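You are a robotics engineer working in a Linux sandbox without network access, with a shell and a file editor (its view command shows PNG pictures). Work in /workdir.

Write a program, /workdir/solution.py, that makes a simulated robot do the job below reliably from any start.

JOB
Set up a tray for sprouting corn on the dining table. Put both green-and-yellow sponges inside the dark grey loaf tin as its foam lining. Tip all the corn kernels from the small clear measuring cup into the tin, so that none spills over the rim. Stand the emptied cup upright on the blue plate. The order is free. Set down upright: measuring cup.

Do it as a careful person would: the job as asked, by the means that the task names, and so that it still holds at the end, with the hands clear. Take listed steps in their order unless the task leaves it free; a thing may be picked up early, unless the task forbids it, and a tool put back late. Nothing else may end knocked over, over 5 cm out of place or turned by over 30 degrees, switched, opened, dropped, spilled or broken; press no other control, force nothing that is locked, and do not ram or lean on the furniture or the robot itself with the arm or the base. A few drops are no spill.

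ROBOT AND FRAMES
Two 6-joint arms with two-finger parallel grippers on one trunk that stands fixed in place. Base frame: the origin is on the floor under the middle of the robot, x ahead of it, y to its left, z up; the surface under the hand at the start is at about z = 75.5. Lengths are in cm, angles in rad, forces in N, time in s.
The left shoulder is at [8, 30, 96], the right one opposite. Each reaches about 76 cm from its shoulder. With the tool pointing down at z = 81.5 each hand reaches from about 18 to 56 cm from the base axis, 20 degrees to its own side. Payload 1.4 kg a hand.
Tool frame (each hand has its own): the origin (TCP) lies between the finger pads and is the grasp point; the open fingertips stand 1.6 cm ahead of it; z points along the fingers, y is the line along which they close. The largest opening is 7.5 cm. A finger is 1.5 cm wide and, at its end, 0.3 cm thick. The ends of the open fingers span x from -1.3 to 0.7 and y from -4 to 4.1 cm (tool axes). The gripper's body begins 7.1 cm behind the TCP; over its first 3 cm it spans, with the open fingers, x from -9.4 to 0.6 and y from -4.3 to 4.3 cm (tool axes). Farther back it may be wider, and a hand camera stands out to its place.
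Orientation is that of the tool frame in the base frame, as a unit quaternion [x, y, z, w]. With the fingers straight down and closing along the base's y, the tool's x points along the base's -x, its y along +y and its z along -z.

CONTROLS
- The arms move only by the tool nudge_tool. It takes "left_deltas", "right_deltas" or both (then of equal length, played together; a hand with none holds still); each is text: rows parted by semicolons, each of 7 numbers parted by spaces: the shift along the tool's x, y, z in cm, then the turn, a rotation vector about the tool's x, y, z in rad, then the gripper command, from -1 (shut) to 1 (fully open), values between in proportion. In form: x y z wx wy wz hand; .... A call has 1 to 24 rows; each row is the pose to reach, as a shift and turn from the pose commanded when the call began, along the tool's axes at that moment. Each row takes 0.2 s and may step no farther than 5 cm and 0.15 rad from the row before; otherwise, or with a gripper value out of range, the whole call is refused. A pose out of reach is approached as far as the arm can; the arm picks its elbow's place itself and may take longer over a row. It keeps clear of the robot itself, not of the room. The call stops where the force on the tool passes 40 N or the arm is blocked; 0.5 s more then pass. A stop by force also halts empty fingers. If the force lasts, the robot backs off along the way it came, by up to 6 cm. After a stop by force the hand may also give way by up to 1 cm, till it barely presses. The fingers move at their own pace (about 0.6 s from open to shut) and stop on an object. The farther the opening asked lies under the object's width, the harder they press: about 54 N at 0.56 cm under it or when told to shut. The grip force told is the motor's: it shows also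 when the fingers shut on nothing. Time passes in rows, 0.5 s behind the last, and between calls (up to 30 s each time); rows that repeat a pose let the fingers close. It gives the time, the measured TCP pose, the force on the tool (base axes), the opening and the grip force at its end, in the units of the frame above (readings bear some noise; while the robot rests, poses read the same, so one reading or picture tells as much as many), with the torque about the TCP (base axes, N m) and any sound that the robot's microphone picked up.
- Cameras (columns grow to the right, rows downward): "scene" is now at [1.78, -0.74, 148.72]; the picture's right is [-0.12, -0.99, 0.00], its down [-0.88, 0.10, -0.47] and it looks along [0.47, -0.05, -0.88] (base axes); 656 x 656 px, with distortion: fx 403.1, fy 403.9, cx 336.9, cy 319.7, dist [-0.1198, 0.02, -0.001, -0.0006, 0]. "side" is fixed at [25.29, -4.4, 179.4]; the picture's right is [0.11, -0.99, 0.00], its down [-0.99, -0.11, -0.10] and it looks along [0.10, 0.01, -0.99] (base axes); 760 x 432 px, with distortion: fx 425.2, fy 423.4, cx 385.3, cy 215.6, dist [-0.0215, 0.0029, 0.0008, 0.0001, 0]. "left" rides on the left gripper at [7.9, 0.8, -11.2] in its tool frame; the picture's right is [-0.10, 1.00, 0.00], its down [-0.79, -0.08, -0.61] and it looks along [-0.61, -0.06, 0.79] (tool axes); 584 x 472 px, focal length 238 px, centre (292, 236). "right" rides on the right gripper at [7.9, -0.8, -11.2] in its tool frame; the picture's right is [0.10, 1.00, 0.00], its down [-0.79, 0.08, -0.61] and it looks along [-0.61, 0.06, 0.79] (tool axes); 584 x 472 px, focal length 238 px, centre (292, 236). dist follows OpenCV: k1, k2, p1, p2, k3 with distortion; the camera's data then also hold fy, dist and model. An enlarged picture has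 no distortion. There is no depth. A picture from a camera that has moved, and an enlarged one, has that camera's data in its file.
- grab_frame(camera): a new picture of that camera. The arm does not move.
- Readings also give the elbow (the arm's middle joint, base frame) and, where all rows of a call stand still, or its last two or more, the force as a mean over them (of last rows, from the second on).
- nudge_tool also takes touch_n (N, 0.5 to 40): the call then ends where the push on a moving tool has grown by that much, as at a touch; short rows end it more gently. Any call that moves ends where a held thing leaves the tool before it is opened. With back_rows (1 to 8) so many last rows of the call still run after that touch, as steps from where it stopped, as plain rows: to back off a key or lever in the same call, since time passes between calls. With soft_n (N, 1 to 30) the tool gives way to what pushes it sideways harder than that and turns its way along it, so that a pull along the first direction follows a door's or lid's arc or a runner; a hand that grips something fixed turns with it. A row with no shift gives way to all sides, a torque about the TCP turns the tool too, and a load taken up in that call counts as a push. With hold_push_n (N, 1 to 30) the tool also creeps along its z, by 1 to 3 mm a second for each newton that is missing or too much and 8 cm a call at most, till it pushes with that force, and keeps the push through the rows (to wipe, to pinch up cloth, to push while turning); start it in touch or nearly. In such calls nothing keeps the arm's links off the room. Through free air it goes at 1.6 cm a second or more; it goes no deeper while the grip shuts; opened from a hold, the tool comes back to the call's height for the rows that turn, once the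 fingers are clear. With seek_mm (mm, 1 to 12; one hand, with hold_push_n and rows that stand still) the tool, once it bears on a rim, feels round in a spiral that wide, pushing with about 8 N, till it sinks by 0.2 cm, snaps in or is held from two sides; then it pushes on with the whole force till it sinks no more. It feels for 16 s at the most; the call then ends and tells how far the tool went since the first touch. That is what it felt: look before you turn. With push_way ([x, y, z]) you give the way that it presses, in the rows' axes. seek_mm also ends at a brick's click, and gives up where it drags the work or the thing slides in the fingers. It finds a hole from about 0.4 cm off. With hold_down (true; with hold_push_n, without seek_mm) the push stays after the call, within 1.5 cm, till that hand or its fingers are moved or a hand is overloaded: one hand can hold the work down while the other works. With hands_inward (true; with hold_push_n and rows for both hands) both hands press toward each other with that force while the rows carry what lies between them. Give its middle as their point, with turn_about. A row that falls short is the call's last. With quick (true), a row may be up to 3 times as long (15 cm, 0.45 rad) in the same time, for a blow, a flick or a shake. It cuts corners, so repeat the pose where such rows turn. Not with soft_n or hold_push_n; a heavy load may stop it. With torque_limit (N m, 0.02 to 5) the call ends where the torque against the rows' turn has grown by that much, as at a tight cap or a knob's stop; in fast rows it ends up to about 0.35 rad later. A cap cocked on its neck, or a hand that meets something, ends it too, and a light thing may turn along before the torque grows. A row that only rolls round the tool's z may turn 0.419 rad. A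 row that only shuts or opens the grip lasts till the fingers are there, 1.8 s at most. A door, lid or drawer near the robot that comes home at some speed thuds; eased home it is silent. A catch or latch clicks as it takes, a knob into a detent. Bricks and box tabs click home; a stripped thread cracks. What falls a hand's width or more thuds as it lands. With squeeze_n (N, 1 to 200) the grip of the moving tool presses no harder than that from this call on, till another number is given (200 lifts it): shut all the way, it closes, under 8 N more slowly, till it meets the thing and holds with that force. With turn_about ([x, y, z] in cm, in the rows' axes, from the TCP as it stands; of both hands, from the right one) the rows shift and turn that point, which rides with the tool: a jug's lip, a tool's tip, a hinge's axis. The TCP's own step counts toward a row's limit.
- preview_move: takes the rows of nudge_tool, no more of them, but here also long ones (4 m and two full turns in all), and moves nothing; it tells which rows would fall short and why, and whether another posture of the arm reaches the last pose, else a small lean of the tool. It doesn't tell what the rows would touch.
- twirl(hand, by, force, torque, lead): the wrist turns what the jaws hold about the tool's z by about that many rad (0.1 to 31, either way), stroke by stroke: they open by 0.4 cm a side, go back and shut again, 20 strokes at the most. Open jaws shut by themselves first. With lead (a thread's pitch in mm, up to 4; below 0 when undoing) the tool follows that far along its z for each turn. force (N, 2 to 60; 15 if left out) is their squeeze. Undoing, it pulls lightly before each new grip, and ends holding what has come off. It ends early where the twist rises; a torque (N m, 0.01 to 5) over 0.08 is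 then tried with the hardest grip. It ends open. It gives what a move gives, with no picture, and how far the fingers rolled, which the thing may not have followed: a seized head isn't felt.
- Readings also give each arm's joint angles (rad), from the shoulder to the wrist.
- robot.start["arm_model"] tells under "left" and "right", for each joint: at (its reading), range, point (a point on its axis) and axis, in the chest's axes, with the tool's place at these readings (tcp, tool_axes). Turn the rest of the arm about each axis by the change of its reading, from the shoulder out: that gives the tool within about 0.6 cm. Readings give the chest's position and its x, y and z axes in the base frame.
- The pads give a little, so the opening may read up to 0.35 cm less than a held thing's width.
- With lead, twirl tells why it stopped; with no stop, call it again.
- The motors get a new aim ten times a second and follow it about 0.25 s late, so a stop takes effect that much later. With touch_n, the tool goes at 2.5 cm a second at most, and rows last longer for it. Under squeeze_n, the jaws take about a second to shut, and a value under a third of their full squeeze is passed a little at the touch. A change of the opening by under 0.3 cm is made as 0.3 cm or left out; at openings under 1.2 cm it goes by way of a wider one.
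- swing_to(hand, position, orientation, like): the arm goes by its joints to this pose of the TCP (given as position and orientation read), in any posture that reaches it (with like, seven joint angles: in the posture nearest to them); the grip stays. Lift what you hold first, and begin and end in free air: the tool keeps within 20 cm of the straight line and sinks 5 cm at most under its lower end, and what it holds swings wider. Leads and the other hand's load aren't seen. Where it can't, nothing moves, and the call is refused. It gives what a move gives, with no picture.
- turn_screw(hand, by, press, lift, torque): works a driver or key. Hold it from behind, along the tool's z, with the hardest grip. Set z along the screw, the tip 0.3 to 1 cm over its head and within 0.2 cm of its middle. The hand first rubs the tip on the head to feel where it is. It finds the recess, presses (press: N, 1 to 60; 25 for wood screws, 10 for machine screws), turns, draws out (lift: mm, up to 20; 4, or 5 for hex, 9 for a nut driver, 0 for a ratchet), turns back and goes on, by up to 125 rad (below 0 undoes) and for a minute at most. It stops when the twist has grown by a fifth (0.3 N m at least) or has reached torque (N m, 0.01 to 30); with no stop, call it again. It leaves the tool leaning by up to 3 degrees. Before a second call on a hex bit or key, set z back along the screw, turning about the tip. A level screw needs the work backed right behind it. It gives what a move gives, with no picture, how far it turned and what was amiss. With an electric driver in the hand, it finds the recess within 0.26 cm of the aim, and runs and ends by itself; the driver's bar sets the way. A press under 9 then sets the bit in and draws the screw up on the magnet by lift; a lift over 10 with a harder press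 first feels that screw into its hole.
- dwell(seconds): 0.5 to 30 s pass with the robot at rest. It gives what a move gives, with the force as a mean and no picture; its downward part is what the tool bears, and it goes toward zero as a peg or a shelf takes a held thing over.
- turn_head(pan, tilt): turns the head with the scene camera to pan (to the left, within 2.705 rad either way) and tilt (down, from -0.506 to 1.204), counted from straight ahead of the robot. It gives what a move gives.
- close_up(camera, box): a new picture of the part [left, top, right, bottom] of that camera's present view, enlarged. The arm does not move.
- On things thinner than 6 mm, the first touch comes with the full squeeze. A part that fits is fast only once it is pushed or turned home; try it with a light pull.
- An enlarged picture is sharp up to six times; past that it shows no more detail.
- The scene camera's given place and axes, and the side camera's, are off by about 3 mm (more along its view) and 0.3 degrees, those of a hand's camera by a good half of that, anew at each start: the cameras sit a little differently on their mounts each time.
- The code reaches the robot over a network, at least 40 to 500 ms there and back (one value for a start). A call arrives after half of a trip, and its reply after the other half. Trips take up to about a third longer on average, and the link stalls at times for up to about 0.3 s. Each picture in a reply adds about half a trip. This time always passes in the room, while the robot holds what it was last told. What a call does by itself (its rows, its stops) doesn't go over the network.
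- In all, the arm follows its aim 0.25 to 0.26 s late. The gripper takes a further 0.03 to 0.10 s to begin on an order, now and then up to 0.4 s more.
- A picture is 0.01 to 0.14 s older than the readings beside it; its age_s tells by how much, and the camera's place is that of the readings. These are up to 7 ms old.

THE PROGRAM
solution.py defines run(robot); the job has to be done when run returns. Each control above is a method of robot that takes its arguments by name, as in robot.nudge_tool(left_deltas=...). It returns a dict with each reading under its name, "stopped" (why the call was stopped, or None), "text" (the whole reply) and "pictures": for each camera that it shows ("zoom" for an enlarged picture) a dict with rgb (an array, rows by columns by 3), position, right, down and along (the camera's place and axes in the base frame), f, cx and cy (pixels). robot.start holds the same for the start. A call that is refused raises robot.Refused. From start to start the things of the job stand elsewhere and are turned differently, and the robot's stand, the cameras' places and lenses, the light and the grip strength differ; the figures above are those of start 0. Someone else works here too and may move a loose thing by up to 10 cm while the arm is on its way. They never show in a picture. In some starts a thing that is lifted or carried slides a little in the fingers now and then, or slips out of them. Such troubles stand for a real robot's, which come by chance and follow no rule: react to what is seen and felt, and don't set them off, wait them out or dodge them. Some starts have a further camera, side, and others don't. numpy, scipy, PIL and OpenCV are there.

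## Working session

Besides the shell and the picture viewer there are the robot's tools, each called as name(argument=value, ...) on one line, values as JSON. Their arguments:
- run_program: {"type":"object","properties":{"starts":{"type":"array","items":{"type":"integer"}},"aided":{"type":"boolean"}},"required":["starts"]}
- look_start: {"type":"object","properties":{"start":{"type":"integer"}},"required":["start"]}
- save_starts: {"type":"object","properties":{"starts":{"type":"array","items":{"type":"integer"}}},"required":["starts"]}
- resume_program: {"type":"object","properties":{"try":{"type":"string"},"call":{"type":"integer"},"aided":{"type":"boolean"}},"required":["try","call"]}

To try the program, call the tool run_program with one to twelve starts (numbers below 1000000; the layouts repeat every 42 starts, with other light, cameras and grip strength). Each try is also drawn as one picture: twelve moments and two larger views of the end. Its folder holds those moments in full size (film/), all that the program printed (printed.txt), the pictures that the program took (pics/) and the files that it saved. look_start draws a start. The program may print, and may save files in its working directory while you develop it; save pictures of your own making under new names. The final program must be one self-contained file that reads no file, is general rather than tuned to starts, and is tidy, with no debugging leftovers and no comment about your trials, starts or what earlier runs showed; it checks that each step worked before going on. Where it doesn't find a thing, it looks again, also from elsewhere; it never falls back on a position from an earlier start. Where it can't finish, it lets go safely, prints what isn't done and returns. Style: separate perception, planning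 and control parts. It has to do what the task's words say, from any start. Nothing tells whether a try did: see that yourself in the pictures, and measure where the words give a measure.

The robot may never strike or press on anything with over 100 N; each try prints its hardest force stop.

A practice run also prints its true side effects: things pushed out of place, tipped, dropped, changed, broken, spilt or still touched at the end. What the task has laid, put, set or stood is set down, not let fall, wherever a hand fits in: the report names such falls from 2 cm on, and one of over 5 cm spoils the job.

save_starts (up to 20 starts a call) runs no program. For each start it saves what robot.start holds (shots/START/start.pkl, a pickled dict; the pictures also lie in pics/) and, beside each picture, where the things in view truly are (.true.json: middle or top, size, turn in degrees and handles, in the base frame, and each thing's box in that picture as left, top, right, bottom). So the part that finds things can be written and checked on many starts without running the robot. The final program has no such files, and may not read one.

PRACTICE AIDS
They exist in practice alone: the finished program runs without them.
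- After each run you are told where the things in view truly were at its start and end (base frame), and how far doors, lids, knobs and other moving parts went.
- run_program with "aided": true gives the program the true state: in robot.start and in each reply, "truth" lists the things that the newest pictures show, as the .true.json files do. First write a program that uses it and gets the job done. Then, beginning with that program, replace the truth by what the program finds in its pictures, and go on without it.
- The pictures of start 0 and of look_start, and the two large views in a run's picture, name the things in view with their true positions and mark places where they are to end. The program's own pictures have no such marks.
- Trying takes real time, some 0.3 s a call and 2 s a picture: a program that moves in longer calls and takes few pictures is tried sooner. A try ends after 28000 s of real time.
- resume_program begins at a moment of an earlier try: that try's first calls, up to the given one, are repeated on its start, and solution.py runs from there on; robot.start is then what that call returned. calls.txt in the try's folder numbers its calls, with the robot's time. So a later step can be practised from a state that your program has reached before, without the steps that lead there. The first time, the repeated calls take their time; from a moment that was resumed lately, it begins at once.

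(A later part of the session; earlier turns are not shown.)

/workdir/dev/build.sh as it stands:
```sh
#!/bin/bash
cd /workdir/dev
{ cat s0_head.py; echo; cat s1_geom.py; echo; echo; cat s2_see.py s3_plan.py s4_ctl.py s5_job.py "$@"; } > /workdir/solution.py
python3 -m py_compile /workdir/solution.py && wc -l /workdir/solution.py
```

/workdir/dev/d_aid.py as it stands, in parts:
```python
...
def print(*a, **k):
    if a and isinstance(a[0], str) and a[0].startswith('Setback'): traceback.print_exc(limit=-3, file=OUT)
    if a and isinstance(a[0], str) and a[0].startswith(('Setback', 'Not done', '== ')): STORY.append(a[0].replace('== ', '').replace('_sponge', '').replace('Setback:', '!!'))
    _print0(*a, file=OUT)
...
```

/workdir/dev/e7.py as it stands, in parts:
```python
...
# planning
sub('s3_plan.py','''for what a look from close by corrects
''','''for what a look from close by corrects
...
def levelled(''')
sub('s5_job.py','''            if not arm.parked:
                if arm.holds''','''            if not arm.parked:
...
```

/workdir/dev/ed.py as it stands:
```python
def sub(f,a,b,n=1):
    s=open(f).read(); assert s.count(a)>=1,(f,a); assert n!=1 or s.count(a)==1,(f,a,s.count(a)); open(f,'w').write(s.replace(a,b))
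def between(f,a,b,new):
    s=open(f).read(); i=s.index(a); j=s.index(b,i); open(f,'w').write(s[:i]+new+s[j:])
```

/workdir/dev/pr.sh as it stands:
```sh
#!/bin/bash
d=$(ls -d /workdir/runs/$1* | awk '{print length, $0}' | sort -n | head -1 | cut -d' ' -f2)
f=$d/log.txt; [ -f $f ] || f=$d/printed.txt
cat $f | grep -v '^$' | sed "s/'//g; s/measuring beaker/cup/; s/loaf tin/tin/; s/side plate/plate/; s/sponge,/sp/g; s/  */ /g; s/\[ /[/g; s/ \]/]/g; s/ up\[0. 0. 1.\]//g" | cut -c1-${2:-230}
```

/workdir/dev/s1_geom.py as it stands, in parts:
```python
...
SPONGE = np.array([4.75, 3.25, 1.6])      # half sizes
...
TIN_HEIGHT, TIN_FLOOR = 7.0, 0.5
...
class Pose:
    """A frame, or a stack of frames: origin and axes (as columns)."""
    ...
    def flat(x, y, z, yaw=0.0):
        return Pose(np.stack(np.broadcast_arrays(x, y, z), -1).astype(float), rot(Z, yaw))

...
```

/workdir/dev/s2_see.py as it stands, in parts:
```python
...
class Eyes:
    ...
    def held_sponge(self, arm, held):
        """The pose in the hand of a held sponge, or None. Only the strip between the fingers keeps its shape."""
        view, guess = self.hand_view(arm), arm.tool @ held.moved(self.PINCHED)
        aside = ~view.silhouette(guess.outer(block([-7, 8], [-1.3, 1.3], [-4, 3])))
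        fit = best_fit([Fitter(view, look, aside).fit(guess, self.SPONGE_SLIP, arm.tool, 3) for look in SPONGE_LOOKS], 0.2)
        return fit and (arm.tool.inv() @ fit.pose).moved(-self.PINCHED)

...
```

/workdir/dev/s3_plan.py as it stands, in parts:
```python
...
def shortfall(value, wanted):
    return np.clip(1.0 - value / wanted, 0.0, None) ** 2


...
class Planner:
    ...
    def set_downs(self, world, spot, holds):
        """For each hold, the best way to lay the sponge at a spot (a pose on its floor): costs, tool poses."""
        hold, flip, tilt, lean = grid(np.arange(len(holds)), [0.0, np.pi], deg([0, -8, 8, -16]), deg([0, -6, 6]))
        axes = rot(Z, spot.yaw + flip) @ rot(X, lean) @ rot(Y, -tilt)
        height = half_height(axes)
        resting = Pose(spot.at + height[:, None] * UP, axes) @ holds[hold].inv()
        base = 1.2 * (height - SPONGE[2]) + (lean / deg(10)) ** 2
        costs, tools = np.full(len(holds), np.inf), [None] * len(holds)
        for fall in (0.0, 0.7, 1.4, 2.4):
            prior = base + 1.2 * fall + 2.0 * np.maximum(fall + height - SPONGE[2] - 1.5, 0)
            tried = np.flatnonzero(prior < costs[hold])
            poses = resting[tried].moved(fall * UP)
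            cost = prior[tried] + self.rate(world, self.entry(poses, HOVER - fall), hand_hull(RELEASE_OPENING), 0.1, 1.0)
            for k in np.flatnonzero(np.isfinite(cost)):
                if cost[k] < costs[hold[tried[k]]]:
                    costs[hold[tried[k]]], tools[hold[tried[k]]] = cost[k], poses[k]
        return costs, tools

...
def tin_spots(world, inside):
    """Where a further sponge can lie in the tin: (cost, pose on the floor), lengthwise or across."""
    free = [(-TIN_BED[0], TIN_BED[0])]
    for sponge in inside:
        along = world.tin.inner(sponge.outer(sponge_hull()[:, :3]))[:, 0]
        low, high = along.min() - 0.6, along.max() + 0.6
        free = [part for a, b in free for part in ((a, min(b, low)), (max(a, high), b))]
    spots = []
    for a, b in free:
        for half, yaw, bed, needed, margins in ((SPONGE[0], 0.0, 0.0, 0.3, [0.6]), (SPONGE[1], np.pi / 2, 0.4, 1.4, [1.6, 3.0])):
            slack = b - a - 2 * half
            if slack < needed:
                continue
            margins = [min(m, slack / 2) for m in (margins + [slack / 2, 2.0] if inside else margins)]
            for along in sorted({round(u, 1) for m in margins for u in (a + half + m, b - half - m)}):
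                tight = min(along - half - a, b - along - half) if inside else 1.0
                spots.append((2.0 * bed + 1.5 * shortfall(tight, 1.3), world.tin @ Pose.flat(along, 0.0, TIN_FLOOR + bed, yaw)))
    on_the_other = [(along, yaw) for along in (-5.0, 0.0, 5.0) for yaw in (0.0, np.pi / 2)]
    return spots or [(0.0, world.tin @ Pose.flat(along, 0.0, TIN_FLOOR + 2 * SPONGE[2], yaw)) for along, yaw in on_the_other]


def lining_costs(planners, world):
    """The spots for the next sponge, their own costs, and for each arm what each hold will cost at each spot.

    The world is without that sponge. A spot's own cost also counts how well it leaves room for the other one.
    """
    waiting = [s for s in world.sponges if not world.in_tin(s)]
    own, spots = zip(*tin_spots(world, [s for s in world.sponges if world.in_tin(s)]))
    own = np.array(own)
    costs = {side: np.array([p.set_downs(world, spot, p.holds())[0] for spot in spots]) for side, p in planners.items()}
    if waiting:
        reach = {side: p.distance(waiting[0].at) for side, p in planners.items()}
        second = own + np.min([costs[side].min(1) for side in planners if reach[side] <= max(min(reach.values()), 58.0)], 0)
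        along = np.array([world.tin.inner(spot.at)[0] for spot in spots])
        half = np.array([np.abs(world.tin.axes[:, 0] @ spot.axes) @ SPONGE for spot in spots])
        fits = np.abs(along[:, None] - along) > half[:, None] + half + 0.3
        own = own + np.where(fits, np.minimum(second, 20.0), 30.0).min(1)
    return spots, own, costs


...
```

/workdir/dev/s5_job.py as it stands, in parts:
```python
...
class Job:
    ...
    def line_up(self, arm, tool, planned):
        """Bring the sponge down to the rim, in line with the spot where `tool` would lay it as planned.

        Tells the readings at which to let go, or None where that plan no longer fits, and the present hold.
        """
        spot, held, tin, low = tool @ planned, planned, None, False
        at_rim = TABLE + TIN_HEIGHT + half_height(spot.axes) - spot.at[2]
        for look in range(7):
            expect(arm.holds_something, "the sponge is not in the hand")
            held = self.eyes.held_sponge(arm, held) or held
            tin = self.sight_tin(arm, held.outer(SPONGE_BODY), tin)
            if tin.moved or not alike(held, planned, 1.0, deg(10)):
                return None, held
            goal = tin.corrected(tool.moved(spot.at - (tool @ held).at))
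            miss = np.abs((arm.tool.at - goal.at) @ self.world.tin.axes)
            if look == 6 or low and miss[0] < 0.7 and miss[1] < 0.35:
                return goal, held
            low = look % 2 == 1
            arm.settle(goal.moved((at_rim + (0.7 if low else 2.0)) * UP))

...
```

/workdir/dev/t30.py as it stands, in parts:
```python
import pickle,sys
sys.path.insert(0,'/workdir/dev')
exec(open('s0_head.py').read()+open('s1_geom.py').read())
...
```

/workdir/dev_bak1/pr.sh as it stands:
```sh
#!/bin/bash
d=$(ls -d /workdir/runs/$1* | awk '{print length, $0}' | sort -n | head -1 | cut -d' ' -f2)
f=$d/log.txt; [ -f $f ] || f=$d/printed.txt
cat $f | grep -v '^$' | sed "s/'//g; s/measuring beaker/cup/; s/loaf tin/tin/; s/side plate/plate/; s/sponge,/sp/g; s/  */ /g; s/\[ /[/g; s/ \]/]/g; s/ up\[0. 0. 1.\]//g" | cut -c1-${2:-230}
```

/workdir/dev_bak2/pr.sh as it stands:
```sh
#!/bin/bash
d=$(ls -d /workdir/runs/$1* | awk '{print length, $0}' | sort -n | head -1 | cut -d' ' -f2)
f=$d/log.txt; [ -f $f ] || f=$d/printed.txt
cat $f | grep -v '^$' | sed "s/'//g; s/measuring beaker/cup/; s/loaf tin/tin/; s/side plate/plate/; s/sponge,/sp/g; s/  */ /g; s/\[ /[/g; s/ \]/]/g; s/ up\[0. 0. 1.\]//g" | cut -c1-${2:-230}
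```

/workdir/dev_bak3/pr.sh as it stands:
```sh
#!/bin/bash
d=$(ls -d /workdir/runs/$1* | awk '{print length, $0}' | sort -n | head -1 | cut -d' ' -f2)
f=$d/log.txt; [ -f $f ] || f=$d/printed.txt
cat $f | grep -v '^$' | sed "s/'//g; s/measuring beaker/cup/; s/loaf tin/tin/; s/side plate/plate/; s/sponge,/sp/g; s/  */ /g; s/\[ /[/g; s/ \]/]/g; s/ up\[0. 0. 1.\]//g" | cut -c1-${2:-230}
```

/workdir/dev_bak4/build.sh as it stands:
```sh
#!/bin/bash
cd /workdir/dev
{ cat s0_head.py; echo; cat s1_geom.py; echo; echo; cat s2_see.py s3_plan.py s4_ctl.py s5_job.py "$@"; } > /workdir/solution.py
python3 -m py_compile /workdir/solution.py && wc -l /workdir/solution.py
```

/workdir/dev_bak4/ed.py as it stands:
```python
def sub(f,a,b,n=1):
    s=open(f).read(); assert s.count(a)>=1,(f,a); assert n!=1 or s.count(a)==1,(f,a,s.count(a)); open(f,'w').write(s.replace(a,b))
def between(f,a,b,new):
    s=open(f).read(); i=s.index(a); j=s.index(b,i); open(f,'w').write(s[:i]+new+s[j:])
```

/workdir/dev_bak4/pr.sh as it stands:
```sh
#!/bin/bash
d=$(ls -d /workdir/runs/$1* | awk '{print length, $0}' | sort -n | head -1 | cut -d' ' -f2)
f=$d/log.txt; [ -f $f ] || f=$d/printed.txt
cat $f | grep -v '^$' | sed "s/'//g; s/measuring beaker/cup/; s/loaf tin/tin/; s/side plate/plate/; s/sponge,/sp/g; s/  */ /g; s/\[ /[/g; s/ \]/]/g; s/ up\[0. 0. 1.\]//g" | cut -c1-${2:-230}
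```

```bash
cd /workdir/dev; timeout 280 python3 t16.py 2 4 7 9 11 13 14 16 19 20 22 29 30 31 32 35 37 39 41 > /tmp/o3.txt & cd /workdir/dev; sleep 3; cat > /tmp/e.py <<'E'
import sys; sys.path.insert(0,'/workdir/dev')
from ed import *
sub('s3_plan.py','''prior = base + 1.2 * fall + 2.0 * np.maximum(fall + height - SPONGE[2] - 1.5, 0)''','''prior = base + 1.2 * fall + 3.0 * np.maximum(fall + height - SPONGE[2] - 1.4, 0)''')
sub('s3_plan.py','''    spots = []
    for a, b in free:
        for half, yaw, bed, needed, margins in ((SPONGE[0], 0.0, 0.0, 0.3, [0.6]), (SPONGE[1], np.pi / 2, 0.4, 1.4, [1.6, 3.0])):
            slack = b - a - 2 * half
            if slack < needed:
                continue
            margins = [min(m, slack / 2) for m in (margins + [slack / 2, 2.0] if inside else margins)]
            for along in sorted({round(u, 1) for m in margins for u in (a + half + m, b - half - m)}):
                tight = min(along - half - a, b - along - half) if inside else 1.0
                spots.append((2.0 * bed + 1.5 * shortfall(tight, 1.3), world.tin @ Pose.flat(along, 0.0, TIN_FLOOR + bed, yaw)))
''','''    lengthwise, across = (SPONGE[0], 0.0, 0.0, 0.3, [0.6]), (SPONGE[1], np.pi / 2, 0.4, 1.4, [1.6, 2.3, 3.0, 4.3, 5.1])
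    spots = []
    for (a, b), (half, yaw, bed, needed, margins) in itertools.product(free, (lengthwise, across)):
        slack = b - a - 2 * half
        if slack < needed:
            continue
        margins = [min(m, slack / 2) for m in (margins + [slack / 2, 2.0] if inside else margins)]
        for along in sorted({round(u, 1) for m in margins for u in (a + half + m, b - half - m)}):
            tight = min(along - half - a, b - along - half) if inside else 1.0
            spots.append((2.0 * bed + 1.5 * shortfall(tight, 1.3), world.tin @ Pose.flat(along, 0.0, TIN_FLOOR + bed, yaw)))
''')
sub('s3_plan.py','''        fits = np.abs(along[:, None] - along) > half[:, None] + half + 0.3
        own = own + np.where(fits, np.minimum(second, 20.0), 30.0).min(1)
''','''        between = np.abs(along[:, None] - along) - half[:, None] - half
        wanted = np.where(half < SPONGE[:2].mean(), 2.4, 0.5)         # across, a finger has to go in between
        own = own + np.where(between > 0.6 * wanted, np.minimum(second, 20.0) + 9.0 * shortfall(between, wanted), 30.0).min(1)
''')
sub('s5_job.py','''held = self.eyes.held_sponge(arm, held) or held''','''held = self.eyes.held_sponge(arm, planned) or held''')
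E
python3 /tmp/e.py; wait; (timeout 250 python3 t16.py 0 1 3 6 8 10 12 15 17 18 21 > /tmp/n1.txt &  timeout 250 python3 t16.py 23 26 27 28 33 38 40 5 24 25 34 36 > /tmp/n2.txt; wait); cat /tmp/n1.txt /tmp/n2.txt | sed 's/hid[0-9.]*//g; s/drag \[[^]]*\] 0/drag/g; s/push \[[^]]*\]/push/g; s/  */ /g'
```

```text
0 r carry 1.9/1.8 tilt25 u5 yaw90 z2.5 (3.3s) | l drag (4.8s) | l drag (3.9s) | l push -50 (1.3s) | l carry 1.0/0.8 tilt45 u-4 yaw-90 z2.5 (1.7s)
1 r carry 1.9/1.8 tilt25 u5 yaw-90 z2.5 (3.7s) | l drag (9.4s) | l carry 1.7/0.8 tilt45 u-4 yaw90 z2.5 (1.7s)
3 r carry 7.5/7.2 tilt45 u5 yaw90 z2.5 (2.7s) | l drag (9.4s) | l drag (8.3s) | l carry 4.7/4.4 tilt50 u-3 yaw90 z3.8 (1.4s)
6 l carry 1.9/1.8 tilt30 u4 yaw90 z2.5 (2.9s) | l drag (3.9s) | l drag (2.2s) | l carry 1.5/0.8 tilt40 u-4 yaw90 z2.5 (1.9s)
8 r carry 1.9/1.8 tilt25 u5 yaw90 z2.5 (4.0s) | l drag (4.3s) | l carry 1.0/0.8 tilt45 u-4 yaw90 z2.5 (1.7s)
10 l carry 1.9/1.8 tilt40 u4 yaw-90 z2.5 (3.4s) | l push 35 (7.3s) | l drag (6.5s) | l carry 2.4/0.9 tilt50 u-5 yaw90 z3.1 (1.6s)
12 l carry 1.9/1.8 tilt40 u4 yaw-90 z2.5 (3.9s) | l push 65 (17.4s) | l drag (16.8s) | l carry 1.9/0.9 tilt50 u-4 yaw90 z3.1 (2.2s)
15 l carry 1.9/1.8 tilt30 u4 yaw-90 z2.5 (4.0s) | l carry 2.0/0.8 tilt45 u-4 yaw90 z2.5 (2.0s)
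17 r carry 2.6/2.2 tilt40 u-4 yaw-90 z2.5 (3.2s) | l push 35 (12.6s) | l drag (12.4s) | l carry 3.9/1.4 tilt46 u5 yaw-90 z2.5 (1.3s)
18 l carry 7.9/7.7 tilt45 u5 yaw-90 z3.1 (1.7s) | l drag (12.9s) | l push 65 (11.0s) | l carry 5.2/4.2 tilt50 u-3 yaw90 z3.8 (0.8s)
21 r carry 1.9/1.8 tilt25 u5 yaw90 z2.5 (3.1s) | l drag (6.5s) | l carry 2.7/0.8 tilt50 u-4 yaw90 z3.1 (1.7s)
23 l carry 1.9/1.8 tilt40 u4 yaw-90 z2.5 (3.4s) | l drag (1.9s) | l carry 1.1/0.9 tilt45 u-5 yaw-90 z2.5 (1.8s)
26 l carry 2.7/2.5 tilt40 u4 yaw90 z2.5 (1.8s) | l drag (2.7s) | l carry 2.0/1.6 tilt50 u-4 yaw-90 z3.2 (1.0s)
27 l carry 2.0/1.8 tilt40 u-4 yaw-90 z2.5 (3.8s) | l drag (3.6s) | l carry 1.1/0.9 tilt45 u5 yaw-90 z2.5 (1.8s)
28 r carry 1.9/1.8 tilt25 u5 yaw-90 z2.5 (4.2s) | l drag (14.9s) | l carry 1.8/0.8 tilt50 u-4 yaw-90 z3.1 (1.7s)
33 l carry 1.9/1.8 tilt35 u4 yaw90 z2.5 (4.6s) | l drag (11.8s) | l drag (11.4s) | l carry 1.0/0.9 tilt40 u-4 yaw-90 z2.5 (1.7s)
38 l carry 1.9/1.8 tilt40 u4 yaw90 z2.5 (3.3s) | l drag (1.7s) | l carry 1.1/0.9 tilt45 u-5 yaw90 z2.5 (1.8s)
40 r carry 2.9/2.7 tilt40 u4 yaw90 z2.5 (3.6s) | l drag (3.2s) | l drag (3.1s) | l carry 3.2/1.7 tilt50 u-4 yaw-90 z3.1 (1.5s)
5 r push 35 (3.4s) | r carry 3.1/3.0 tilt40 u3 yaw-90 z2.5 (6.2s) | r drag (10.3s) | r drag (3.1s) | r carry 3.4/2.6 tilt40 u-5 yaw0 z3.4 (0.7s)
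24 r carry 4.3/3.0 tilt25 u-4 yaw-90 z2.8 (6.8s) | r drag (6.9s) | r drag (5.2s) | r carry 5.6/0.8 tilt51 u6 yaw-90 z3.1 (7.3s)
25 r push 35 (3.6s) | r carry 3.1/3.0 tilt40 u3 yaw-90 z2.5 (5.6s) | r push -35 (1.9s) | r drag (1.2s) | r carry 4.0/2.6 tilt40 u-5 yaw0 z3.3 (0.6s)
34 r carry 3.1/3.0 tilt40 u3 yaw-90 z2.5 (6.4s) | r drag (3.0s) | r push -35 (1.7s) | r drag (1.5s) | r carry 3.9/2.6 tilt40 u-5 yaw0 z3.4 (0.5s)
36 r carry 3.0/3.0 tilt20 u3 yaw-90 z2.5 (5.8s) | r drag (1.5s) | r carry 3.4/2.6 tilt40 u-5 yaw0 z3.4 (0.5s)
```

```bash
cd /workdir/dev; cat > /tmp/e.py <<'E'
import sys; sys.path.insert(0,'/workdir/dev')
from ed import *
sub('s3_plan.py','''        wanted = np.where(half < SPONGE[:2].mean(), 2.4, 0.5)         # across, a finger has to go in between
        own = own + np.where(between > 0.6 * wanted, np.minimum(second, 20.0) + 9.0 * shortfall(between, wanted), 30.0).min(1)
''','''        own = own + np.where(between > 1.1, np.minimum(second, 20.0) + 9.0 * shortfall(between, 2.4), 30.0).min(1)
''')
E
python3 /tmp/e.py; (timeout 560 python3 t16.py 0 3 17 18 40 2 4 7 9 11 13 14 16 19 > /tmp/n1.txt &  timeout 560 python3 t16.py 5 24 25 34 36 20 22 29 30 31 32 35 37 39 41 > /tmp/n2.txt; wait); F='s/hid[0-9.]*//g; s/drag \[[^]]*\] 0/drag/g; s/push \[[^]]*\]/push/g; s/([0-9.]*s)//g; s/  */ /g'; cat /tmp/n1.txt /tmp/n2.txt | sort -n | sed "$F"; echo OLD; sed "$F" /tmp/o3.txt
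```

```text
0 r carry 1.9/1.8 tilt25 u5 yaw90 z2.5 | l drag | l drag | l push -50 | l carry 1.0/0.8 tilt45 u-4 yaw-90 z2.5 
2 l carry 1.8/1.8 tilt20 u-5 yaw90 z2.5 | l carry 0.8/0.8 tilt20 u4 yaw90 z2.5 
3 r carry 7.5/7.2 tilt45 u5 yaw90 z2.5 | l drag | l drag | l carry 4.7/4.4 tilt50 u-3 yaw90 z3.8 
4 l carry 2.1/1.8 tilt10 u-4 yaw90 z2.5 | l carry 0.9/0.8 tilt35 u4 yaw90 z2.5 
5 r drag | r carry 3.0/3.0 tilt20 u5 yaw90 z2.5 | r drag | r drag | r carry 2.8/1.8 tilt40 u-4 yaw0 z3.4 
7 l carry 1.8/1.8 tilt20 u-5 yaw90 z2.5 | l drag | l carry 0.8/0.8 tilt20 u4 yaw-90 z2.5 
9 l carry 1.8/1.8 tilt20 u-5 yaw-90 z2.5 | l drag | l carry 1.1/0.8 tilt20 u4 yaw90 z2.5 
11 l carry 1.8/1.8 tilt20 u-5 yaw90 z2.5 | l carry 0.8/0.8 tilt20 u4 yaw90 z2.5 
13 l carry 1.9/1.8 tilt40 u-4 yaw90 z2.5 | l drag | l carry 0.8/0.8 tilt20 u4 yaw90 z2.5 
14 l carry 1.8/1.8 tilt20 u-5 yaw-90 z2.5 | l carry 0.9/0.8 tilt35 u4 yaw-90 z2.5 
16 l carry 3.1/1.8 tilt20 u-5 yaw90 z3.1 | l carry 0.9/0.8 tilt35 u4 yaw90 z2.5 
17 r carry 2.6/2.2 tilt40 u-4 yaw-90 z2.5 | l push 35 | l drag | l carry 3.9/1.4 tilt46 u5 yaw-90 z2.5 
18 l carry 7.9/7.7 tilt45 u5 yaw-90 z3.1 | l drag | l push 65 | l carry 5.2/4.2 tilt50 u-3 yaw90 z3.8 
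19 l carry 1.8/1.8 tilt25 u-4 yaw90 z2.5 | l drag | l carry 1.1/0.8 tilt20 u4 yaw90 z2.5 
20 l drag | l carry 1.8/1.8 tilt20 u-5 yaw90 z2.5 | l drag | l carry 0.9/0.8 tilt40 u4 yaw-90 z2.5 
22 l carry 1.8/1.8 tilt20 u-5 yaw-90 z2.5 | l drag | l carry 0.9/0.8 tilt30 u4 yaw-90 z2.5 
24 r carry 4.3/3.0 tilt25 u-4 yaw-90 z2.8 | r drag | r drag | r carry 5.6/0.8 tilt51 u6 yaw-90 z3.1 
25 r drag | r carry 3.0/3.0 tilt20 u5 yaw90 z2.5 | r push -35 | r drag | r carry 3.5/1.8 tilt40 u-4 yaw0 z3.3 
29 l carry 1.8/1.8 tilt20 u-5 yaw-90 z2.5 | l carry 0.8/0.8 tilt20 u4 yaw-90 z2.5 
30 l carry 1.8/1.8 tilt20 u-5 yaw-90 z2.5 | l carry 1.6/0.8 tilt21 u4 yaw-90 z2.5 
31 l carry 2.6/1.8 tilt0 u-4 yaw90 z3.1 | l drag | l carry 0.8/0.8 tilt20 u4 yaw90 z2.5 
32 l carry 1.8/1.8 tilt20 u-5 yaw-90 z2.5 | l carry 1.1/0.8 tilt20 u4 yaw90 z2.5 
34 r carry 3.4/3.0 tilt25 u5 yaw-90 z2.5 | r drag | r push -35 | r drag | r carry 3.3/1.8 tilt40 u-3 yaw89 z3.5 
35 l carry 1.8/1.8 tilt20 u-5 yaw-90 z2.5 | l carry 1.8/0.8 tilt25 u4 yaw-90 z2.5 
36 r carry 3.0/3.0 tilt20 u5 yaw-90 z2.5 | r drag | r carry 2.8/1.8 tilt40 u-4 yaw0 z3.4 
37 l carry 1.8/1.8 tilt20 u-5 yaw-90 z2.5 | l carry 1.5/0.8 tilt45 u4 yaw90 z2.5 
39 l carry 1.8/1.8 tilt20 u-5 yaw90 z2.5 | l carry 2.0/0.8 tilt40 u4 yaw90 z2.5 
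40 r carry 2.9/2.7 tilt40 u4 yaw90 z2.5 | l drag | l drag | l carry 3.2/1.7 tilt50 u-4 yaw-90 z3.1 
41 l carry 1.8/1.8 tilt20 u-5 yaw90 z2.5 | l drag | l carry 0.8/0.8 tilt20 u4 yaw-90 z2.5 
OLD
2 l carry 1.8/1.8 tilt20 u-4 yaw90 z2.5 | l carry 0.8/0.8 tilt20 u5 yaw90 z2.5 
4 l carry 2.1/1.8 tilt10 u-4 yaw90 z2.5 | l carry 0.9/0.8 tilt35 u5 yaw90 z2.5 
7 l carry 1.8/1.8 tilt20 u-4 yaw90 z2.5 | l drag | l carry 0.8/0.8 tilt20 u5 yaw-90 z2.5 
9 l carry 1.8/1.8 tilt20 u-4 yaw-90 z2.5 | l drag | l carry 0.8/0.8 tilt20 u5 yaw90 z2.5 
11 l carry 1.8/1.8 tilt20 u-4 yaw90 z2.5 | l carry 0.8/0.8 tilt20 u5 yaw90 z2.5 
13 l carry 1.9/1.8 tilt40 u-4 yaw90 z2.5 | l drag | l carry 0.8/0.8 tilt20 u5 yaw90 z2.5 
14 l carry 1.8/1.8 tilt20 u-4 yaw-90 z2.5 | l carry 0.9/0.8 tilt35 u5 yaw-90 z2.5 
16 l carry 3.1/1.8 tilt20 u-4 yaw90 z3.1 | l carry 0.9/0.8 tilt30 u5 yaw90 z2.5 
19 l carry 1.8/1.8 tilt25 u-4 yaw90 z2.5 | l drag | l carry 1.1/0.8 tilt20 u5 yaw90 z2.5 
20 l drag | l carry 1.8/1.8 tilt20 u-4 yaw90 z2.5 | l drag | l carry 0.9/0.8 tilt30 u5 yaw-90 z2.5 
22 l carry 1.8/1.8 tilt20 u-4 yaw-90 z2.5 | l drag | l carry 0.9/0.8 tilt30 u5 yaw-90 z2.5 
29 l carry 1.8/1.8 tilt20 u-4 yaw-90 z2.5 | l carry 0.8/0.8 tilt20 u5 yaw-90 z2.5 
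30 l carry 1.8/1.8 tilt20 u-4 yaw-90 z2.5 | l carry 1.6/0.8 tilt21 u5 yaw-90 z2.5 
31 l carry 2.6/1.8 tilt0 u-4 yaw90 z3.1 | l drag | l carry 0.8/0.8 tilt20 u5 yaw90 z2.5 
32 l carry 1.8/1.8 tilt20 u-4 yaw-90 z2.5 | l carry 1.1/0.8 tilt20 u5 yaw90 z2.5 
35 l carry 1.8/1.8 tilt20 u-4 yaw-90 z2.5 | l carry 1.8/0.8 tilt25 u5 yaw-90 z2.5 
37 l carry 1.8/1.8 tilt20 u-4 yaw-90 z2.5 | l carry 1.6/0.8 tilt40 u4 yaw90 z2.5 
39 l carry 1.8/1.8 tilt20 u-4 yaw90 z2.5 | l carry 2.1/0.8 tilt40 u5 yaw90 z2.5 
41 l carry 1.8/1.8 tilt20 u-4 yaw90 z2.5 | l drag | l carry 0.8/0.8 tilt20 u5 yaw-90 z2.5 
```

```bash
cd /workdir/dev; cat > /tmp/e.py <<'E'
import sys; sys.path.insert(0,'/workdir/dev')
from ed import *
sub('s3_plan.py','shortfall(between, 2.4)','shortfall(between, 2.3)')
sub('s3_plan.py','for u in (a + half + m, b - half - m)}):','for u in (a + half + m, b - half - m)}, key=abs):')
E
python3 /tmp/e.py; (timeout 560 python3 t16.py 0 3 2 7 20 > /tmp/n1.txt &  timeout 560 python3 t16.py 5 34 36 18 37 > /tmp/n2.txt; wait); F='s/hid[0-9.]*//g; s/drag \[[^]]*\] 0/drag/g; s/push \[[^]]*\]/push/g; s/([0-9.]*s)//g; s/  */ /g'; cat /tmp/n1.txt /tmp/n2.txt | sort -n | sed "$F"; ./build.sh d_aid.py
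```

```text
0 r carry 1.9/1.8 tilt35 u4 yaw90 z2.5 | l drag | l drag | l push -50 | l carry 1.1/0.9 tilt45 u-5 yaw-90 z2.5 
2 l carry 1.8/1.8 tilt20 u4 yaw90 z2.5 | l carry 0.8/0.8 tilt20 u-4 yaw90 z2.5 
3 r carry 7.3/7.0 tilt45 u5 yaw90 z2.5 | l drag | l drag | l carry 4.7/4.4 tilt50 u-3 yaw90 z3.8 
5 r drag | r carry 3.0/3.0 tilt20 u5 yaw90 z2.5 | r drag | r drag | r carry 2.8/1.8 tilt40 u-4 yaw0 z3.4 
7 l carry 1.8/1.8 tilt20 u4 yaw90 z2.5 | l drag | l carry 0.8/0.8 tilt20 u-4 yaw-90 z2.5 
18 l carry 7.7/7.5 tilt45 u5 yaw-90 z3.1 | l drag | l push 65 | l carry 5.2/4.2 tilt50 u-3 yaw90 z3.8 
20 l drag | l carry 1.8/1.8 tilt20 u4 yaw90 z2.5 | l drag | l carry 0.9/0.8 tilt30 u-4 yaw-90 z2.5 
34 r carry 3.4/3.0 tilt25 u5 yaw-90 z2.5 | r drag | r push -35 | r drag | r carry 3.3/1.8 tilt40 u-3 yaw89 z3.5 
36 r carry 3.0/3.0 tilt20 u5 yaw-90 z2.5 | r drag | r carry 2.8/1.8 tilt40 u-4 yaw0 z3.4 
37 l carry 1.8/1.8 tilt20 u4 yaw-90 z2.5 | l carry 1.6/0.8 tilt40 u-5 yaw90 z2.5 
2024 /workdir/solution.py
```

run_program(starts=[213], aided=true)

```text
start 213: the program ran to its end; ended at 292 s after 178 calls; force stops 0; side effects: sponge was let fall 3 cm into its place; picture: runs/038_start213/film.png
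truly, at the start (base frame, cm): sponge middle [43.9, -4.3, 77.1]; loaf tin middle [62.9, -10.0, 79.0], turned -139.0 degrees; sponge middle [75.3, 6.6, 77.1]; measuring beaker middle [52.1, -26.0, 79.3], turned 178.0 degrees; side plate middle [33.9, -18.4, 76.6], turned -135.0 degrees; salt shaker middle [62.8, -35.5, 81.5], turned -135.0 degrees; pepper shaker middle [66.5, -39.1, 81.5], turned -135.0 degrees; serving turntable middle [72.1, -29.7, 77.7], turned to -0.0 degrees (shut 0.0, open 360.0)
truly, at the end (base frame, cm): sponge middle [59.4, -13.5, 78.1]; loaf tin middle [63.3, -10.3, 79.0], turned -141.0 degrees; sponge middle [66.1, -7.9, 78.0]; measuring beaker middle [33.9, -17.9, 79.8], turned -177.0 degrees; side plate middle [33.9, -18.4, 76.6], turned -135.0 degrees
truly, parts that move: serving turntable turns from 0 (shut) to 360 (open) degrees: -0 at the start, -0 to -0 on the way, -0 at the end
take lay release slide slide take lay release take_cup pour stand_cup
```

```bash
cd /workdir/dev; python3 t51.py 38; ./pr.sh 038_start213 330 | grep -v "zoom\| fits" | awk '/== take_sponge/{n++} n>=2' | awk '/scene survey/{exit} {print}' | sed 's/\[(sp [^)]*), //; s/, (cup.*//' | cut -c1-165
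```

```text
2 [0.6 1.4 2.1 2.5]
2.8 038_start213 L3 pitch50 off0.0 true0.3 est0.8 | dz nom-1.1 true-0.7 est-0.6 room0.43 z78.0
-0.1 038_start213 L3 pitch45 off0.0 true0.4 est0.4 | dz nom-1.2 true0.2 est-0.3 room0.41 z78.1
deeper than nominal [0.49 0.88 1.27] est [0.52 0.66 0.8 ]
== take_sponge ([62.23 11.86 77.1] yaw111, [62.23 11.86 78.19] yaw111 up[0.28 -0.71 -0.64])
 t151.8 left n1 at[27.53 44.67 133.4] off[0.07 -0.01 0.31] [0. -0.2 -0.2] F[1.3 -1.5 -1.3] w7.51 gf0.0 room0.64
 t157.4 left n28 at[60.42 12.3 99.12] off[-0.44 0.2 0.17] [0.1 0.1 0.1] F[-12.2 2. -3.5] w7.51 gf0.0 room0.58
 t158.9 left n4 at[62.12 11.72 85.47] off[-0.11 -0.14 0.78] [-0.1 -0.5 -0.2] F[-14. 1.7 0.5] w7.51 gf0.1 room0.58
 shot 42 left sponge (tin, [62.9, -10.0, 79.0], 0, -139.0), (sp [62.5, 12.4, 77.1], 78.7, -69)
 -> sponge (0.1s) seen [62.41 12.37 77.07] yaw111 up[-0.01 -0. 1.] upright [62.36 12.37 77.07] shift [0.13 0.5 -0.03] moved False
 t161.5 left n7 at[62.57 12.17 81.15] off[0.1 -0.34 0.97] [0.1 -0.6 0.2] F[-0.3 0. 1.7] w7.51 gf0.1 room0.58
 shot 43 left sponge (tin, [62.9, -10.0, 79.0], 0, -139.0), (sp [62.5, 12.4, 77.1], 78.7, -69)
 -> sponge (0.1s) seen [62.52 12.37 76.99] yaw111 up[-0.01 0.02 1.] upright [62.48 12.46 77.] shift [0.25 0.6 -0.1] moved False
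 t163.5 left n4 at[62.61 12.62 79.32] off[0.22 -0.18 1.01] [0.1 -0.7 0.1] F[-0.1 -0.3 1.3] w7.51 gf0.0 room0.54
 shot 44 left sponge (tin, [62.9, -10.0, 79.0], 0, -139.0), (sp [62.5, 12.4, 77.1], 78.7, -69)
 -> sponge (0.1s) seen [62.47 12.25 76.93] yaw110 up[-0.01 0.03 1.] upright [62.45 12.32 76.92] shift [0.22 0.46 -0.18] moved False
 t165.2 left n3 at[62.3 12.44 77.43] off[0.07 -0.07 0.43] [0.3 -0. 0.1] F[-5.4 0.9 0.9] w7.51 gf0.1 room0.54
 shot 45 left sponge (tin, [62.9, -10.0, 79.0], 0, -139.0), (sp [62.5, 12.4, 77.1], 78.7, -69)
 -> sponge (0.1s) seen [62.43 12.14 77.09] yaw110 up[-0.01 0.06 1.] upright [62.43 12.16 77.07] shift [0.2 0.3 -0.03] moved False
 t166.8 left n1 at[62.5 12.38 77.5] off[0.27 -0.13 0.5] [0. -0.6 0.2] F[2.3 0.5 0.5] w5.1 gf5.6 room0.54
 t168.7 left n6 at[62.16 12.38 86.04] off[-0.34 0. -1.46] [0.3 1.6 -0.1] F[-1. -0.5 -3.4] w5.1 gf6.1 room0.51
 shot 46 left held_sponge (tin, [62.9, -10.0, 79.0], 0, -139.0), (sp [62.1, 12.3, 85.5], 87.2, -70)
 -> held_sponge (0.1s) [0.17 0. 0.68] yaw-0 up[-0.76 -0. -0.65]
== lay_sponge ([0.17 0. 0.68] yaw-0 up[-0.76 -0. -0.65])
 t174.3 left n21 at[65.1 -7.47 91.87] off[-0.25 0.21 0.48] [0.1 0.1 -0.1] F[-8.5 4.1 -0.2] w5.1 gf5.4 room0.30
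 shot 47 left held_sponge (tin, [62.9, -10.0, 79.0], 0, -139.0), (sp [65.2, -7.4, 91.2], 93.7, 131)
 -> held_sponge (0.1s) [-0.05 0. 0.96] yaw-0 up[-0.76 -0. -0.65]
 shot 48 scene tin (tin, [62.9, -10.0, 79.0], 0, -139.0), (sp [65.2, -7.4, 91.2], 93.7, -51)
 shot 49 left tin (tin, [62.9, -10.0, 79.0], 0, -139.0), (sp [65.2, -7.4, 91.2], 93.7, -51)
 -> tin (0.2s) seen [63.53 -10.36 75.79] yaw40 up[-0. 0.02 1.] upright [63.49 -10.08 75.75] shift [0.48 0.26 0.25] moved False
 t177.7 left n7 at[65.76 -7.54 88.46] off[-0.08 -0.19 0.99] [0.2 -0.4 -0.2] F[-4.1 3.1 1.6] w5.1 gf5.7 room0.42
 shot 50 left held_sponge (tin, [62.9, -10.0, 79.0], 0, -139.0), (sp [65.7, -7.7, 87.8], 90.4, -51)
 -> held_sponge (0.1s) [-0.04 -0. 0.95] yaw-0 up[-0.76 0. -0.65]
 shot 51 scene tin (tin, [62.9, -10.0, 79.0], 0, -139.0), (sp [65.7, -7.7, 87.8], 90.4, -51)
 shot 52 left tin (tin, [62.9, -10.0, 79.0], 0, -139.0), (sp [65.7, -7.7, 87.8], 90.4, -51)
 -> tin (0.5s) seen [63.92 -10.64 75.7] yaw41 up[-0.01 0.02 1.] upright [63.76 -10.35 75.66] shift [0.75 -0.01 0.16] moved False
 t180.7 left n4 at[65.83 -7.48 86.41] off[-0.06 -0.29 0.83] [0.1 -0.8 -0.3] F[6.9 -3.2 0.4] w5.1 gf5.4 room0.50
 shot 53 left held_sponge (tin, [62.9, -10.0, 79.0], 0, -139.0), (sp [65.8, -7.6, 85.6], 88.3, -50)
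 -> held_sponge (0.1s) [0.06 -0. 0.95] yaw0 up[-0.76 0. -0.64]
 shot 54 scene tin (tin, [62.9, -10.0, 79.0], 0, -139.0), (sp [65.8, -7.6, 85.6], 88.3, -50)
 shot 55 left tin (tin, [62.9, -10.0, 79.0], 0, -139.0), (sp [65.8, -7.6, 85.6], 88.3, -50)
 -> tin (0.5s) seen [64.28 -11.01 75.74] yaw42 up[-0.01 0.01 1.] upright [64.19 -10.88 75.71] shift [1.17 -0.54 0.21] moved False
 t183.8 left n4 at[66.14 -7.54 87.64] off[-0.12 0.07 0.46] [-0.1 -0.7 -0.5] F[-7.6 4.1 -0.2] w5.1 gf5.1 room0.34
 shot 56 left held_sponge (tin, [62.9, -10.0, 79.0], 0, -139.0), (sp [66.3, -7.5, 86.9], 89.5, 133)
 -> held_sponge (0.1s) [-0.03 0. 0.99] yaw-0 up[-0.76 0. -0.65]
 shot 57 scene tin (tin, [62.9, -10.0, 79.0], 0, -139.0), (sp [66.3, -7.5, 86.9], 89.5, 133)
 shot 58 left tin (tin, [62.9, -10.0, 79.0], 0, -139.0), (sp [66.3, -7.5, 86.9], 89.5, 133)
 -> tin (0.5s) seen [64.19 -10.98 75.69] yaw42 up[-0.01 0.02 1.] upright [64.02 -10.72 75.65] shift [1. -0.38 0.15] moved False
 t186.8 left n4 at[66.28 -7.75 87.3] off[0.14 0.03 1.17] [-0.2 -0.7 0.] F[3.4 -0.6 1.3] w5.1 gf5.7 room0.39
 shot 59 left held_sponge (tin, [62.9, -10.0, 79.0], 0, -139.0), (sp [66.5, -7.6, 86.6], 89.2, -49)
 -> held_sponge (0.1s) [-0.02 0. 0.97] yaw-0 up[-0.76 -0. -0.64]
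 shot 60 scene tin (tin, [62.9, -10.0, 79.0], 0, -139.0), (sp [66.5, -7.6, 86.6], 89.2, -49)
 shot 61 left tin (tin, [62.9, -10.0, 79.0], 0, -139.0), (sp [66.5, -7.6, 86.6], 89.2, -49)
 -> tin (0.5s) seen [64.31 -11.13 75.69] yaw42 up[-0.02 0.03 1.] upright [64.12 -10.83 75.64] shift [1.1 -0.49 0.14] moved False
 t190.2 left n6 at[66.3 -7.63 84.14] off[0.29 0.24 1.07] [-0.1 -0.4 0.8] F[0.8 -0.1 3.2] w5.1 gf5.5 room0.43
 t192.1 left n6 at[66.04 -7.96 81.21] off[0.18 0.13 1.11] [-0.2 -0.2 0.5] F[-6.1 2.5 1.8] w5.1 gf5.4 room0.43
 t193.5 left n3 at[66.25 -8.12 81.13] off[0.39 -0.03 1.83] [-0.4 -1. 0.6] F[-8.6 4.6 4.6] w5.1 gf5.6 room0.42
 t194.8 left n3 at[66.53 -8.41 81.22] off[0.67 -0.32 2.72] [-1.4 -1.9 0.1] F[-9.3 5.7 4.6] w5.1 gf6.2 room0.41
 t196.3 left n4 at[66.55 -8.39 81.38] off[0.69 -0.3 1.27] [-1.4 -2. 0.1] F[7.7 -3.6 -0.3] w5.1 gf5.6 room0.43
== release_sponge ([-0.02 0. 0.97] yaw-0 up[-0.76 -0. -0.64])
 t197.4 left n2 at[66.54 -8.41 81.36] off[0.68 -0.32 1.25] [-1.4 -2. 0.1] F[5.7 -3.5 0.] w5.1 gf5.8 room0.43
 t199.4 left n1 at[66.69 -8.34 81.48] off[0.83 -0.25 1.37] [-1.6 -2.3 0.2] F[0.4 0.8 0.4] w7.02 gf0.0 room0.43
 t201.3 left n6 at[66.46 -8.2 81.77] off[-0.23 0.14 -1.51] [0.8 1.1 -0.] F[-7.6 4.2 -0.6] w7.02 gf0.0 room0.40
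 t202.4 left n1 at[66.48 -8.27 81.95] off[-0.21 0.07 -1.33] [0.7 0.9 0.] F[6.9 -4.4 -2.2] w7.51 gf0.0 room0.40
 t205.0 left n9 at[66.38 -8.13 87.47] off[-0.1 0.14 -1.48] [0.6 1. 0.1] F[5.5 -2.6 -2.7] w7.51 gf0.0 room0.32
 shot 62 left sponge_in_hand (tin, [63.3, -10.3, 79.0], 0, -141.0), (sp [66.1, -7.9, 78.0], 80.0, -50)
 -> sponge_in_hand (0.0s) False
 t210.8 left n28 at[34.13 37.91 133.23] off[0.04 -0.02 0.29] [0.6 -0.3 -0.4] F[0.7 -2.2 -0.6] w7.51 gf0.1 room0.68
 t212.4 left n4 at[27.66 44.69 133.33] off[0.2 0.01 0.24] [0.2 0. -0.1] F[1.8 -0.4 -0.4] w7.51 gf0.1 room0.64
```

```bash
cd /workdir; grep -n " 19[0-9]\.[0-9] s" runs/038_start213/calls.txt; cat > solution.py <<'E'
import cv2, numpy as np
def run(robot):
    ims=[]
    r=robot.grab_frame(camera='left'); ims.append(r['pictures']['left']['rgb'])
    print(r['left_position'], r['left_orientation'])
    r=robot.grab_frame(camera='scene'); p=r['pictures']['scene']
    t=r['truth']; t=t if isinstance(t,list) else t['things']
    for x in t:
        if x['name'] in('sponge','loaf tin'): print({k:v for k,v in x.items() if k!='box'})
    d=np.array([65,-7,81])-np.array(p['position']); u=p['f']*(d@p['right'])/(d@p['along'])+p['cx']; v=p['f']*(d@p['down'])/(d@p['along'])+p['cy']
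    ims.append(robot.close_up(camera='scene',box=[int(u-60),int(v-60),int(u+60),int(v+60)])['pictures']['zoom']['rgb'])
    try:
        p=robot.grab_frame(camera='side')['pictures']['side']
        d=np.array([65,-7,81])-np.array(p['position']); u=p['f']*(d@p['right'])/(d@p['along'])+p['cx']; v=p['f']*(d@p['down'])/(d@p['along'])+p['cy']
        ims.append(robot.close_up(camera='side',box=[int(u-60),max(int(v-60),0),int(u+60),max(int(v-60),0)+120])['pictures']['zoom']['rgb'])
    except Exception as e: print(e)
    cv2.imwrite('look.png',np.hstack([cv2.resize(i,(i.shape[1]*480//i.shape[0],480)) for i in ims])[:,:,::-1])
E
```

```text
117:117 190.2 s nudge_tool
118:118 192.1 s nudge_tool
119:119 193.5 s nudge_tool
120:120 194.8 s nudge_tool
121:121 196.3 s nudge_tool
122:122 197.4 s nudge_tool
123:123 199.4 s nudge_tool
```

resume_program(try="038_start213", call=120, aided=true)

```text
start 213: the program crashed; ended at 195 s after 1 calls; force stops 0; side effects: loaf tin is still touched; sponge is still touched; picture: runs/039_start213/film.png
truly, at the start (base frame, cm): sponge middle [43.9, -4.3, 77.1]; loaf tin middle [62.9, -10.0, 79.0], turned -139.0 degrees; sponge middle [75.3, 6.6, 77.1]; measuring beaker middle [52.1, -26.0, 79.3], turned 178.0 degrees; side plate middle [33.9, -18.4, 76.6], turned -135.0 degrees; salt shaker middle [62.8, -35.5, 81.5], turned -135.0 degrees; pepper shaker middle [66.5, -39.1, 81.5], turned -135.0 degrees; serving turntable middle [72.1, -29.7, 77.7], turned to -0.0 degrees (shut 0.0, open 360.0)
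truly, at the end (base frame, cm): sponge middle [59.3, -13.4, 78.1]; loaf tin middle [63.2, -10.3, 79.0], turned -140.0 degrees; sponge middle [66.7, -8.2, 80.7]; measuring beaker middle [52.1, -26.0, 79.3], turned 178.0 degrees; side plate middle [33.9, -18.4, 76.6], turned -135.0 degrees; serving turntable middle [72.1, -29.7, 77.7], turned to -0.0 degrees (shut 0.0, open 360.0); salt shaker middle [62.8, -35.5, 81.5], turned -135.0 degrees; juice glass middle [91.9, 7.1, 80.0], turned -135.0 degrees; pepper shaker middle [66.5, -39.1, 81.5], turned -135.0 degrees
truly, parts that move: serving turntable turns from 0 (shut) to 360 (open) degrees: -0 at the start, -0 to -0 on the way, -0 at the end
Traceback (most recent call last):
  File "solution.py", line 5, in run
    print(r['left_position'], r['left_orientation'])
          ~^^^^^^^^^^^^^^^^^
KeyError: 'left_position'
```

```bash
cd /workdir; sed -i "s/print(r\['left_position'\], r\['left_orientation'\])/print(robot.start['left_position'], robot.start['left_orientation'])/" solution.py; cat solution.py | head -6
```

```text
import cv2, numpy as np
def run(robot):
    ims=[]
    r=robot.grab_frame(camera='left'); ims.append(r['pictures']['left']['rgb'])
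    print(robot.start['left_position'], robot.start['left_orientation'])
    r=robot.grab_frame(camera='scene'); p=r['pictures']['scene']
```

resume_program(try="038_start213", call=120, aided=true)

```text
start 213: the program ran to its end; ended at 197 s after 5 calls; force stops 0; side effects: loaf tin is still touched; sponge is still touched; picture: runs/040_start213/film.png
truly, at the start (base frame, cm): sponge middle [43.9, -4.3, 77.1]; loaf tin middle [62.9, -10.0, 79.0], turned -139.0 degrees; sponge middle [75.3, 6.6, 77.1]; measuring beaker middle [52.1, -26.0, 79.3], turned 178.0 degrees; side plate middle [33.9, -18.4, 76.6], turned -135.0 degrees; salt shaker middle [62.8, -35.5, 81.5], turned -135.0 degrees; pepper shaker middle [66.5, -39.1, 81.5], turned -135.0 degrees; serving turntable middle [72.1, -29.7, 77.7], turned to -0.0 degrees (shut 0.0, open 360.0)
truly, at the end (base frame, cm): sponge middle [59.3, -13.4, 78.1]; loaf tin middle [63.2, -10.3, 79.0], turned -140.0 degrees; sponge middle [66.7, -8.2, 80.7]; measuring beaker middle [52.1, -26.0, 79.3], turned 178.0 degrees; side plate middle [33.9, -18.4, 76.6], turned -135.0 degrees; serving turntable middle [72.1, -29.7, 77.7], turned to -0.0 degrees (shut 0.0, open 360.0); salt shaker middle [62.8, -35.5, 81.5], turned -135.0 degrees; juice glass middle [91.9, 7.1, 80.0], turned -135.0 degrees; pepper shaker middle [66.5, -39.1, 81.5], turned -135.0 degrees
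truly, parts that move: serving turntable turns from 0 (shut) to 360 (open) degrees: -0 at the start, -0 to -0 on the way, -0 at the end
[66.53, -8.42, 81.24] [0.343, 0.749, -0.235, 0.515]
{'name': 'sponge', 'centre': [59.3, -13.4, 78.1], 'corners': [[64.6, -15.0, 77.1], [58.7, -8.1, 79.2], [54.1, -11.9, 79.0], [60.0, -18.8, 76.9]], 'top_z': 79.9}
{'name': 'loaf tin', 'centre': [63.2, -10.3, 79.0], 'size': [25.0, 13.0, 7.0], 'yaw': -140.0, 'tilt': 0, 'foot_top_z': [75.5, 82.5]}
{'name': 'sponge', 'centre': [66.7, -8.2, 80.7], 'corners': [[71.9, -9.8, 80.9], [65.9, -2.8, 80.6], [61.5, -6.6, 80.5], [67.2, -13.6, 80.9]], 'top_z': 83.6}
```

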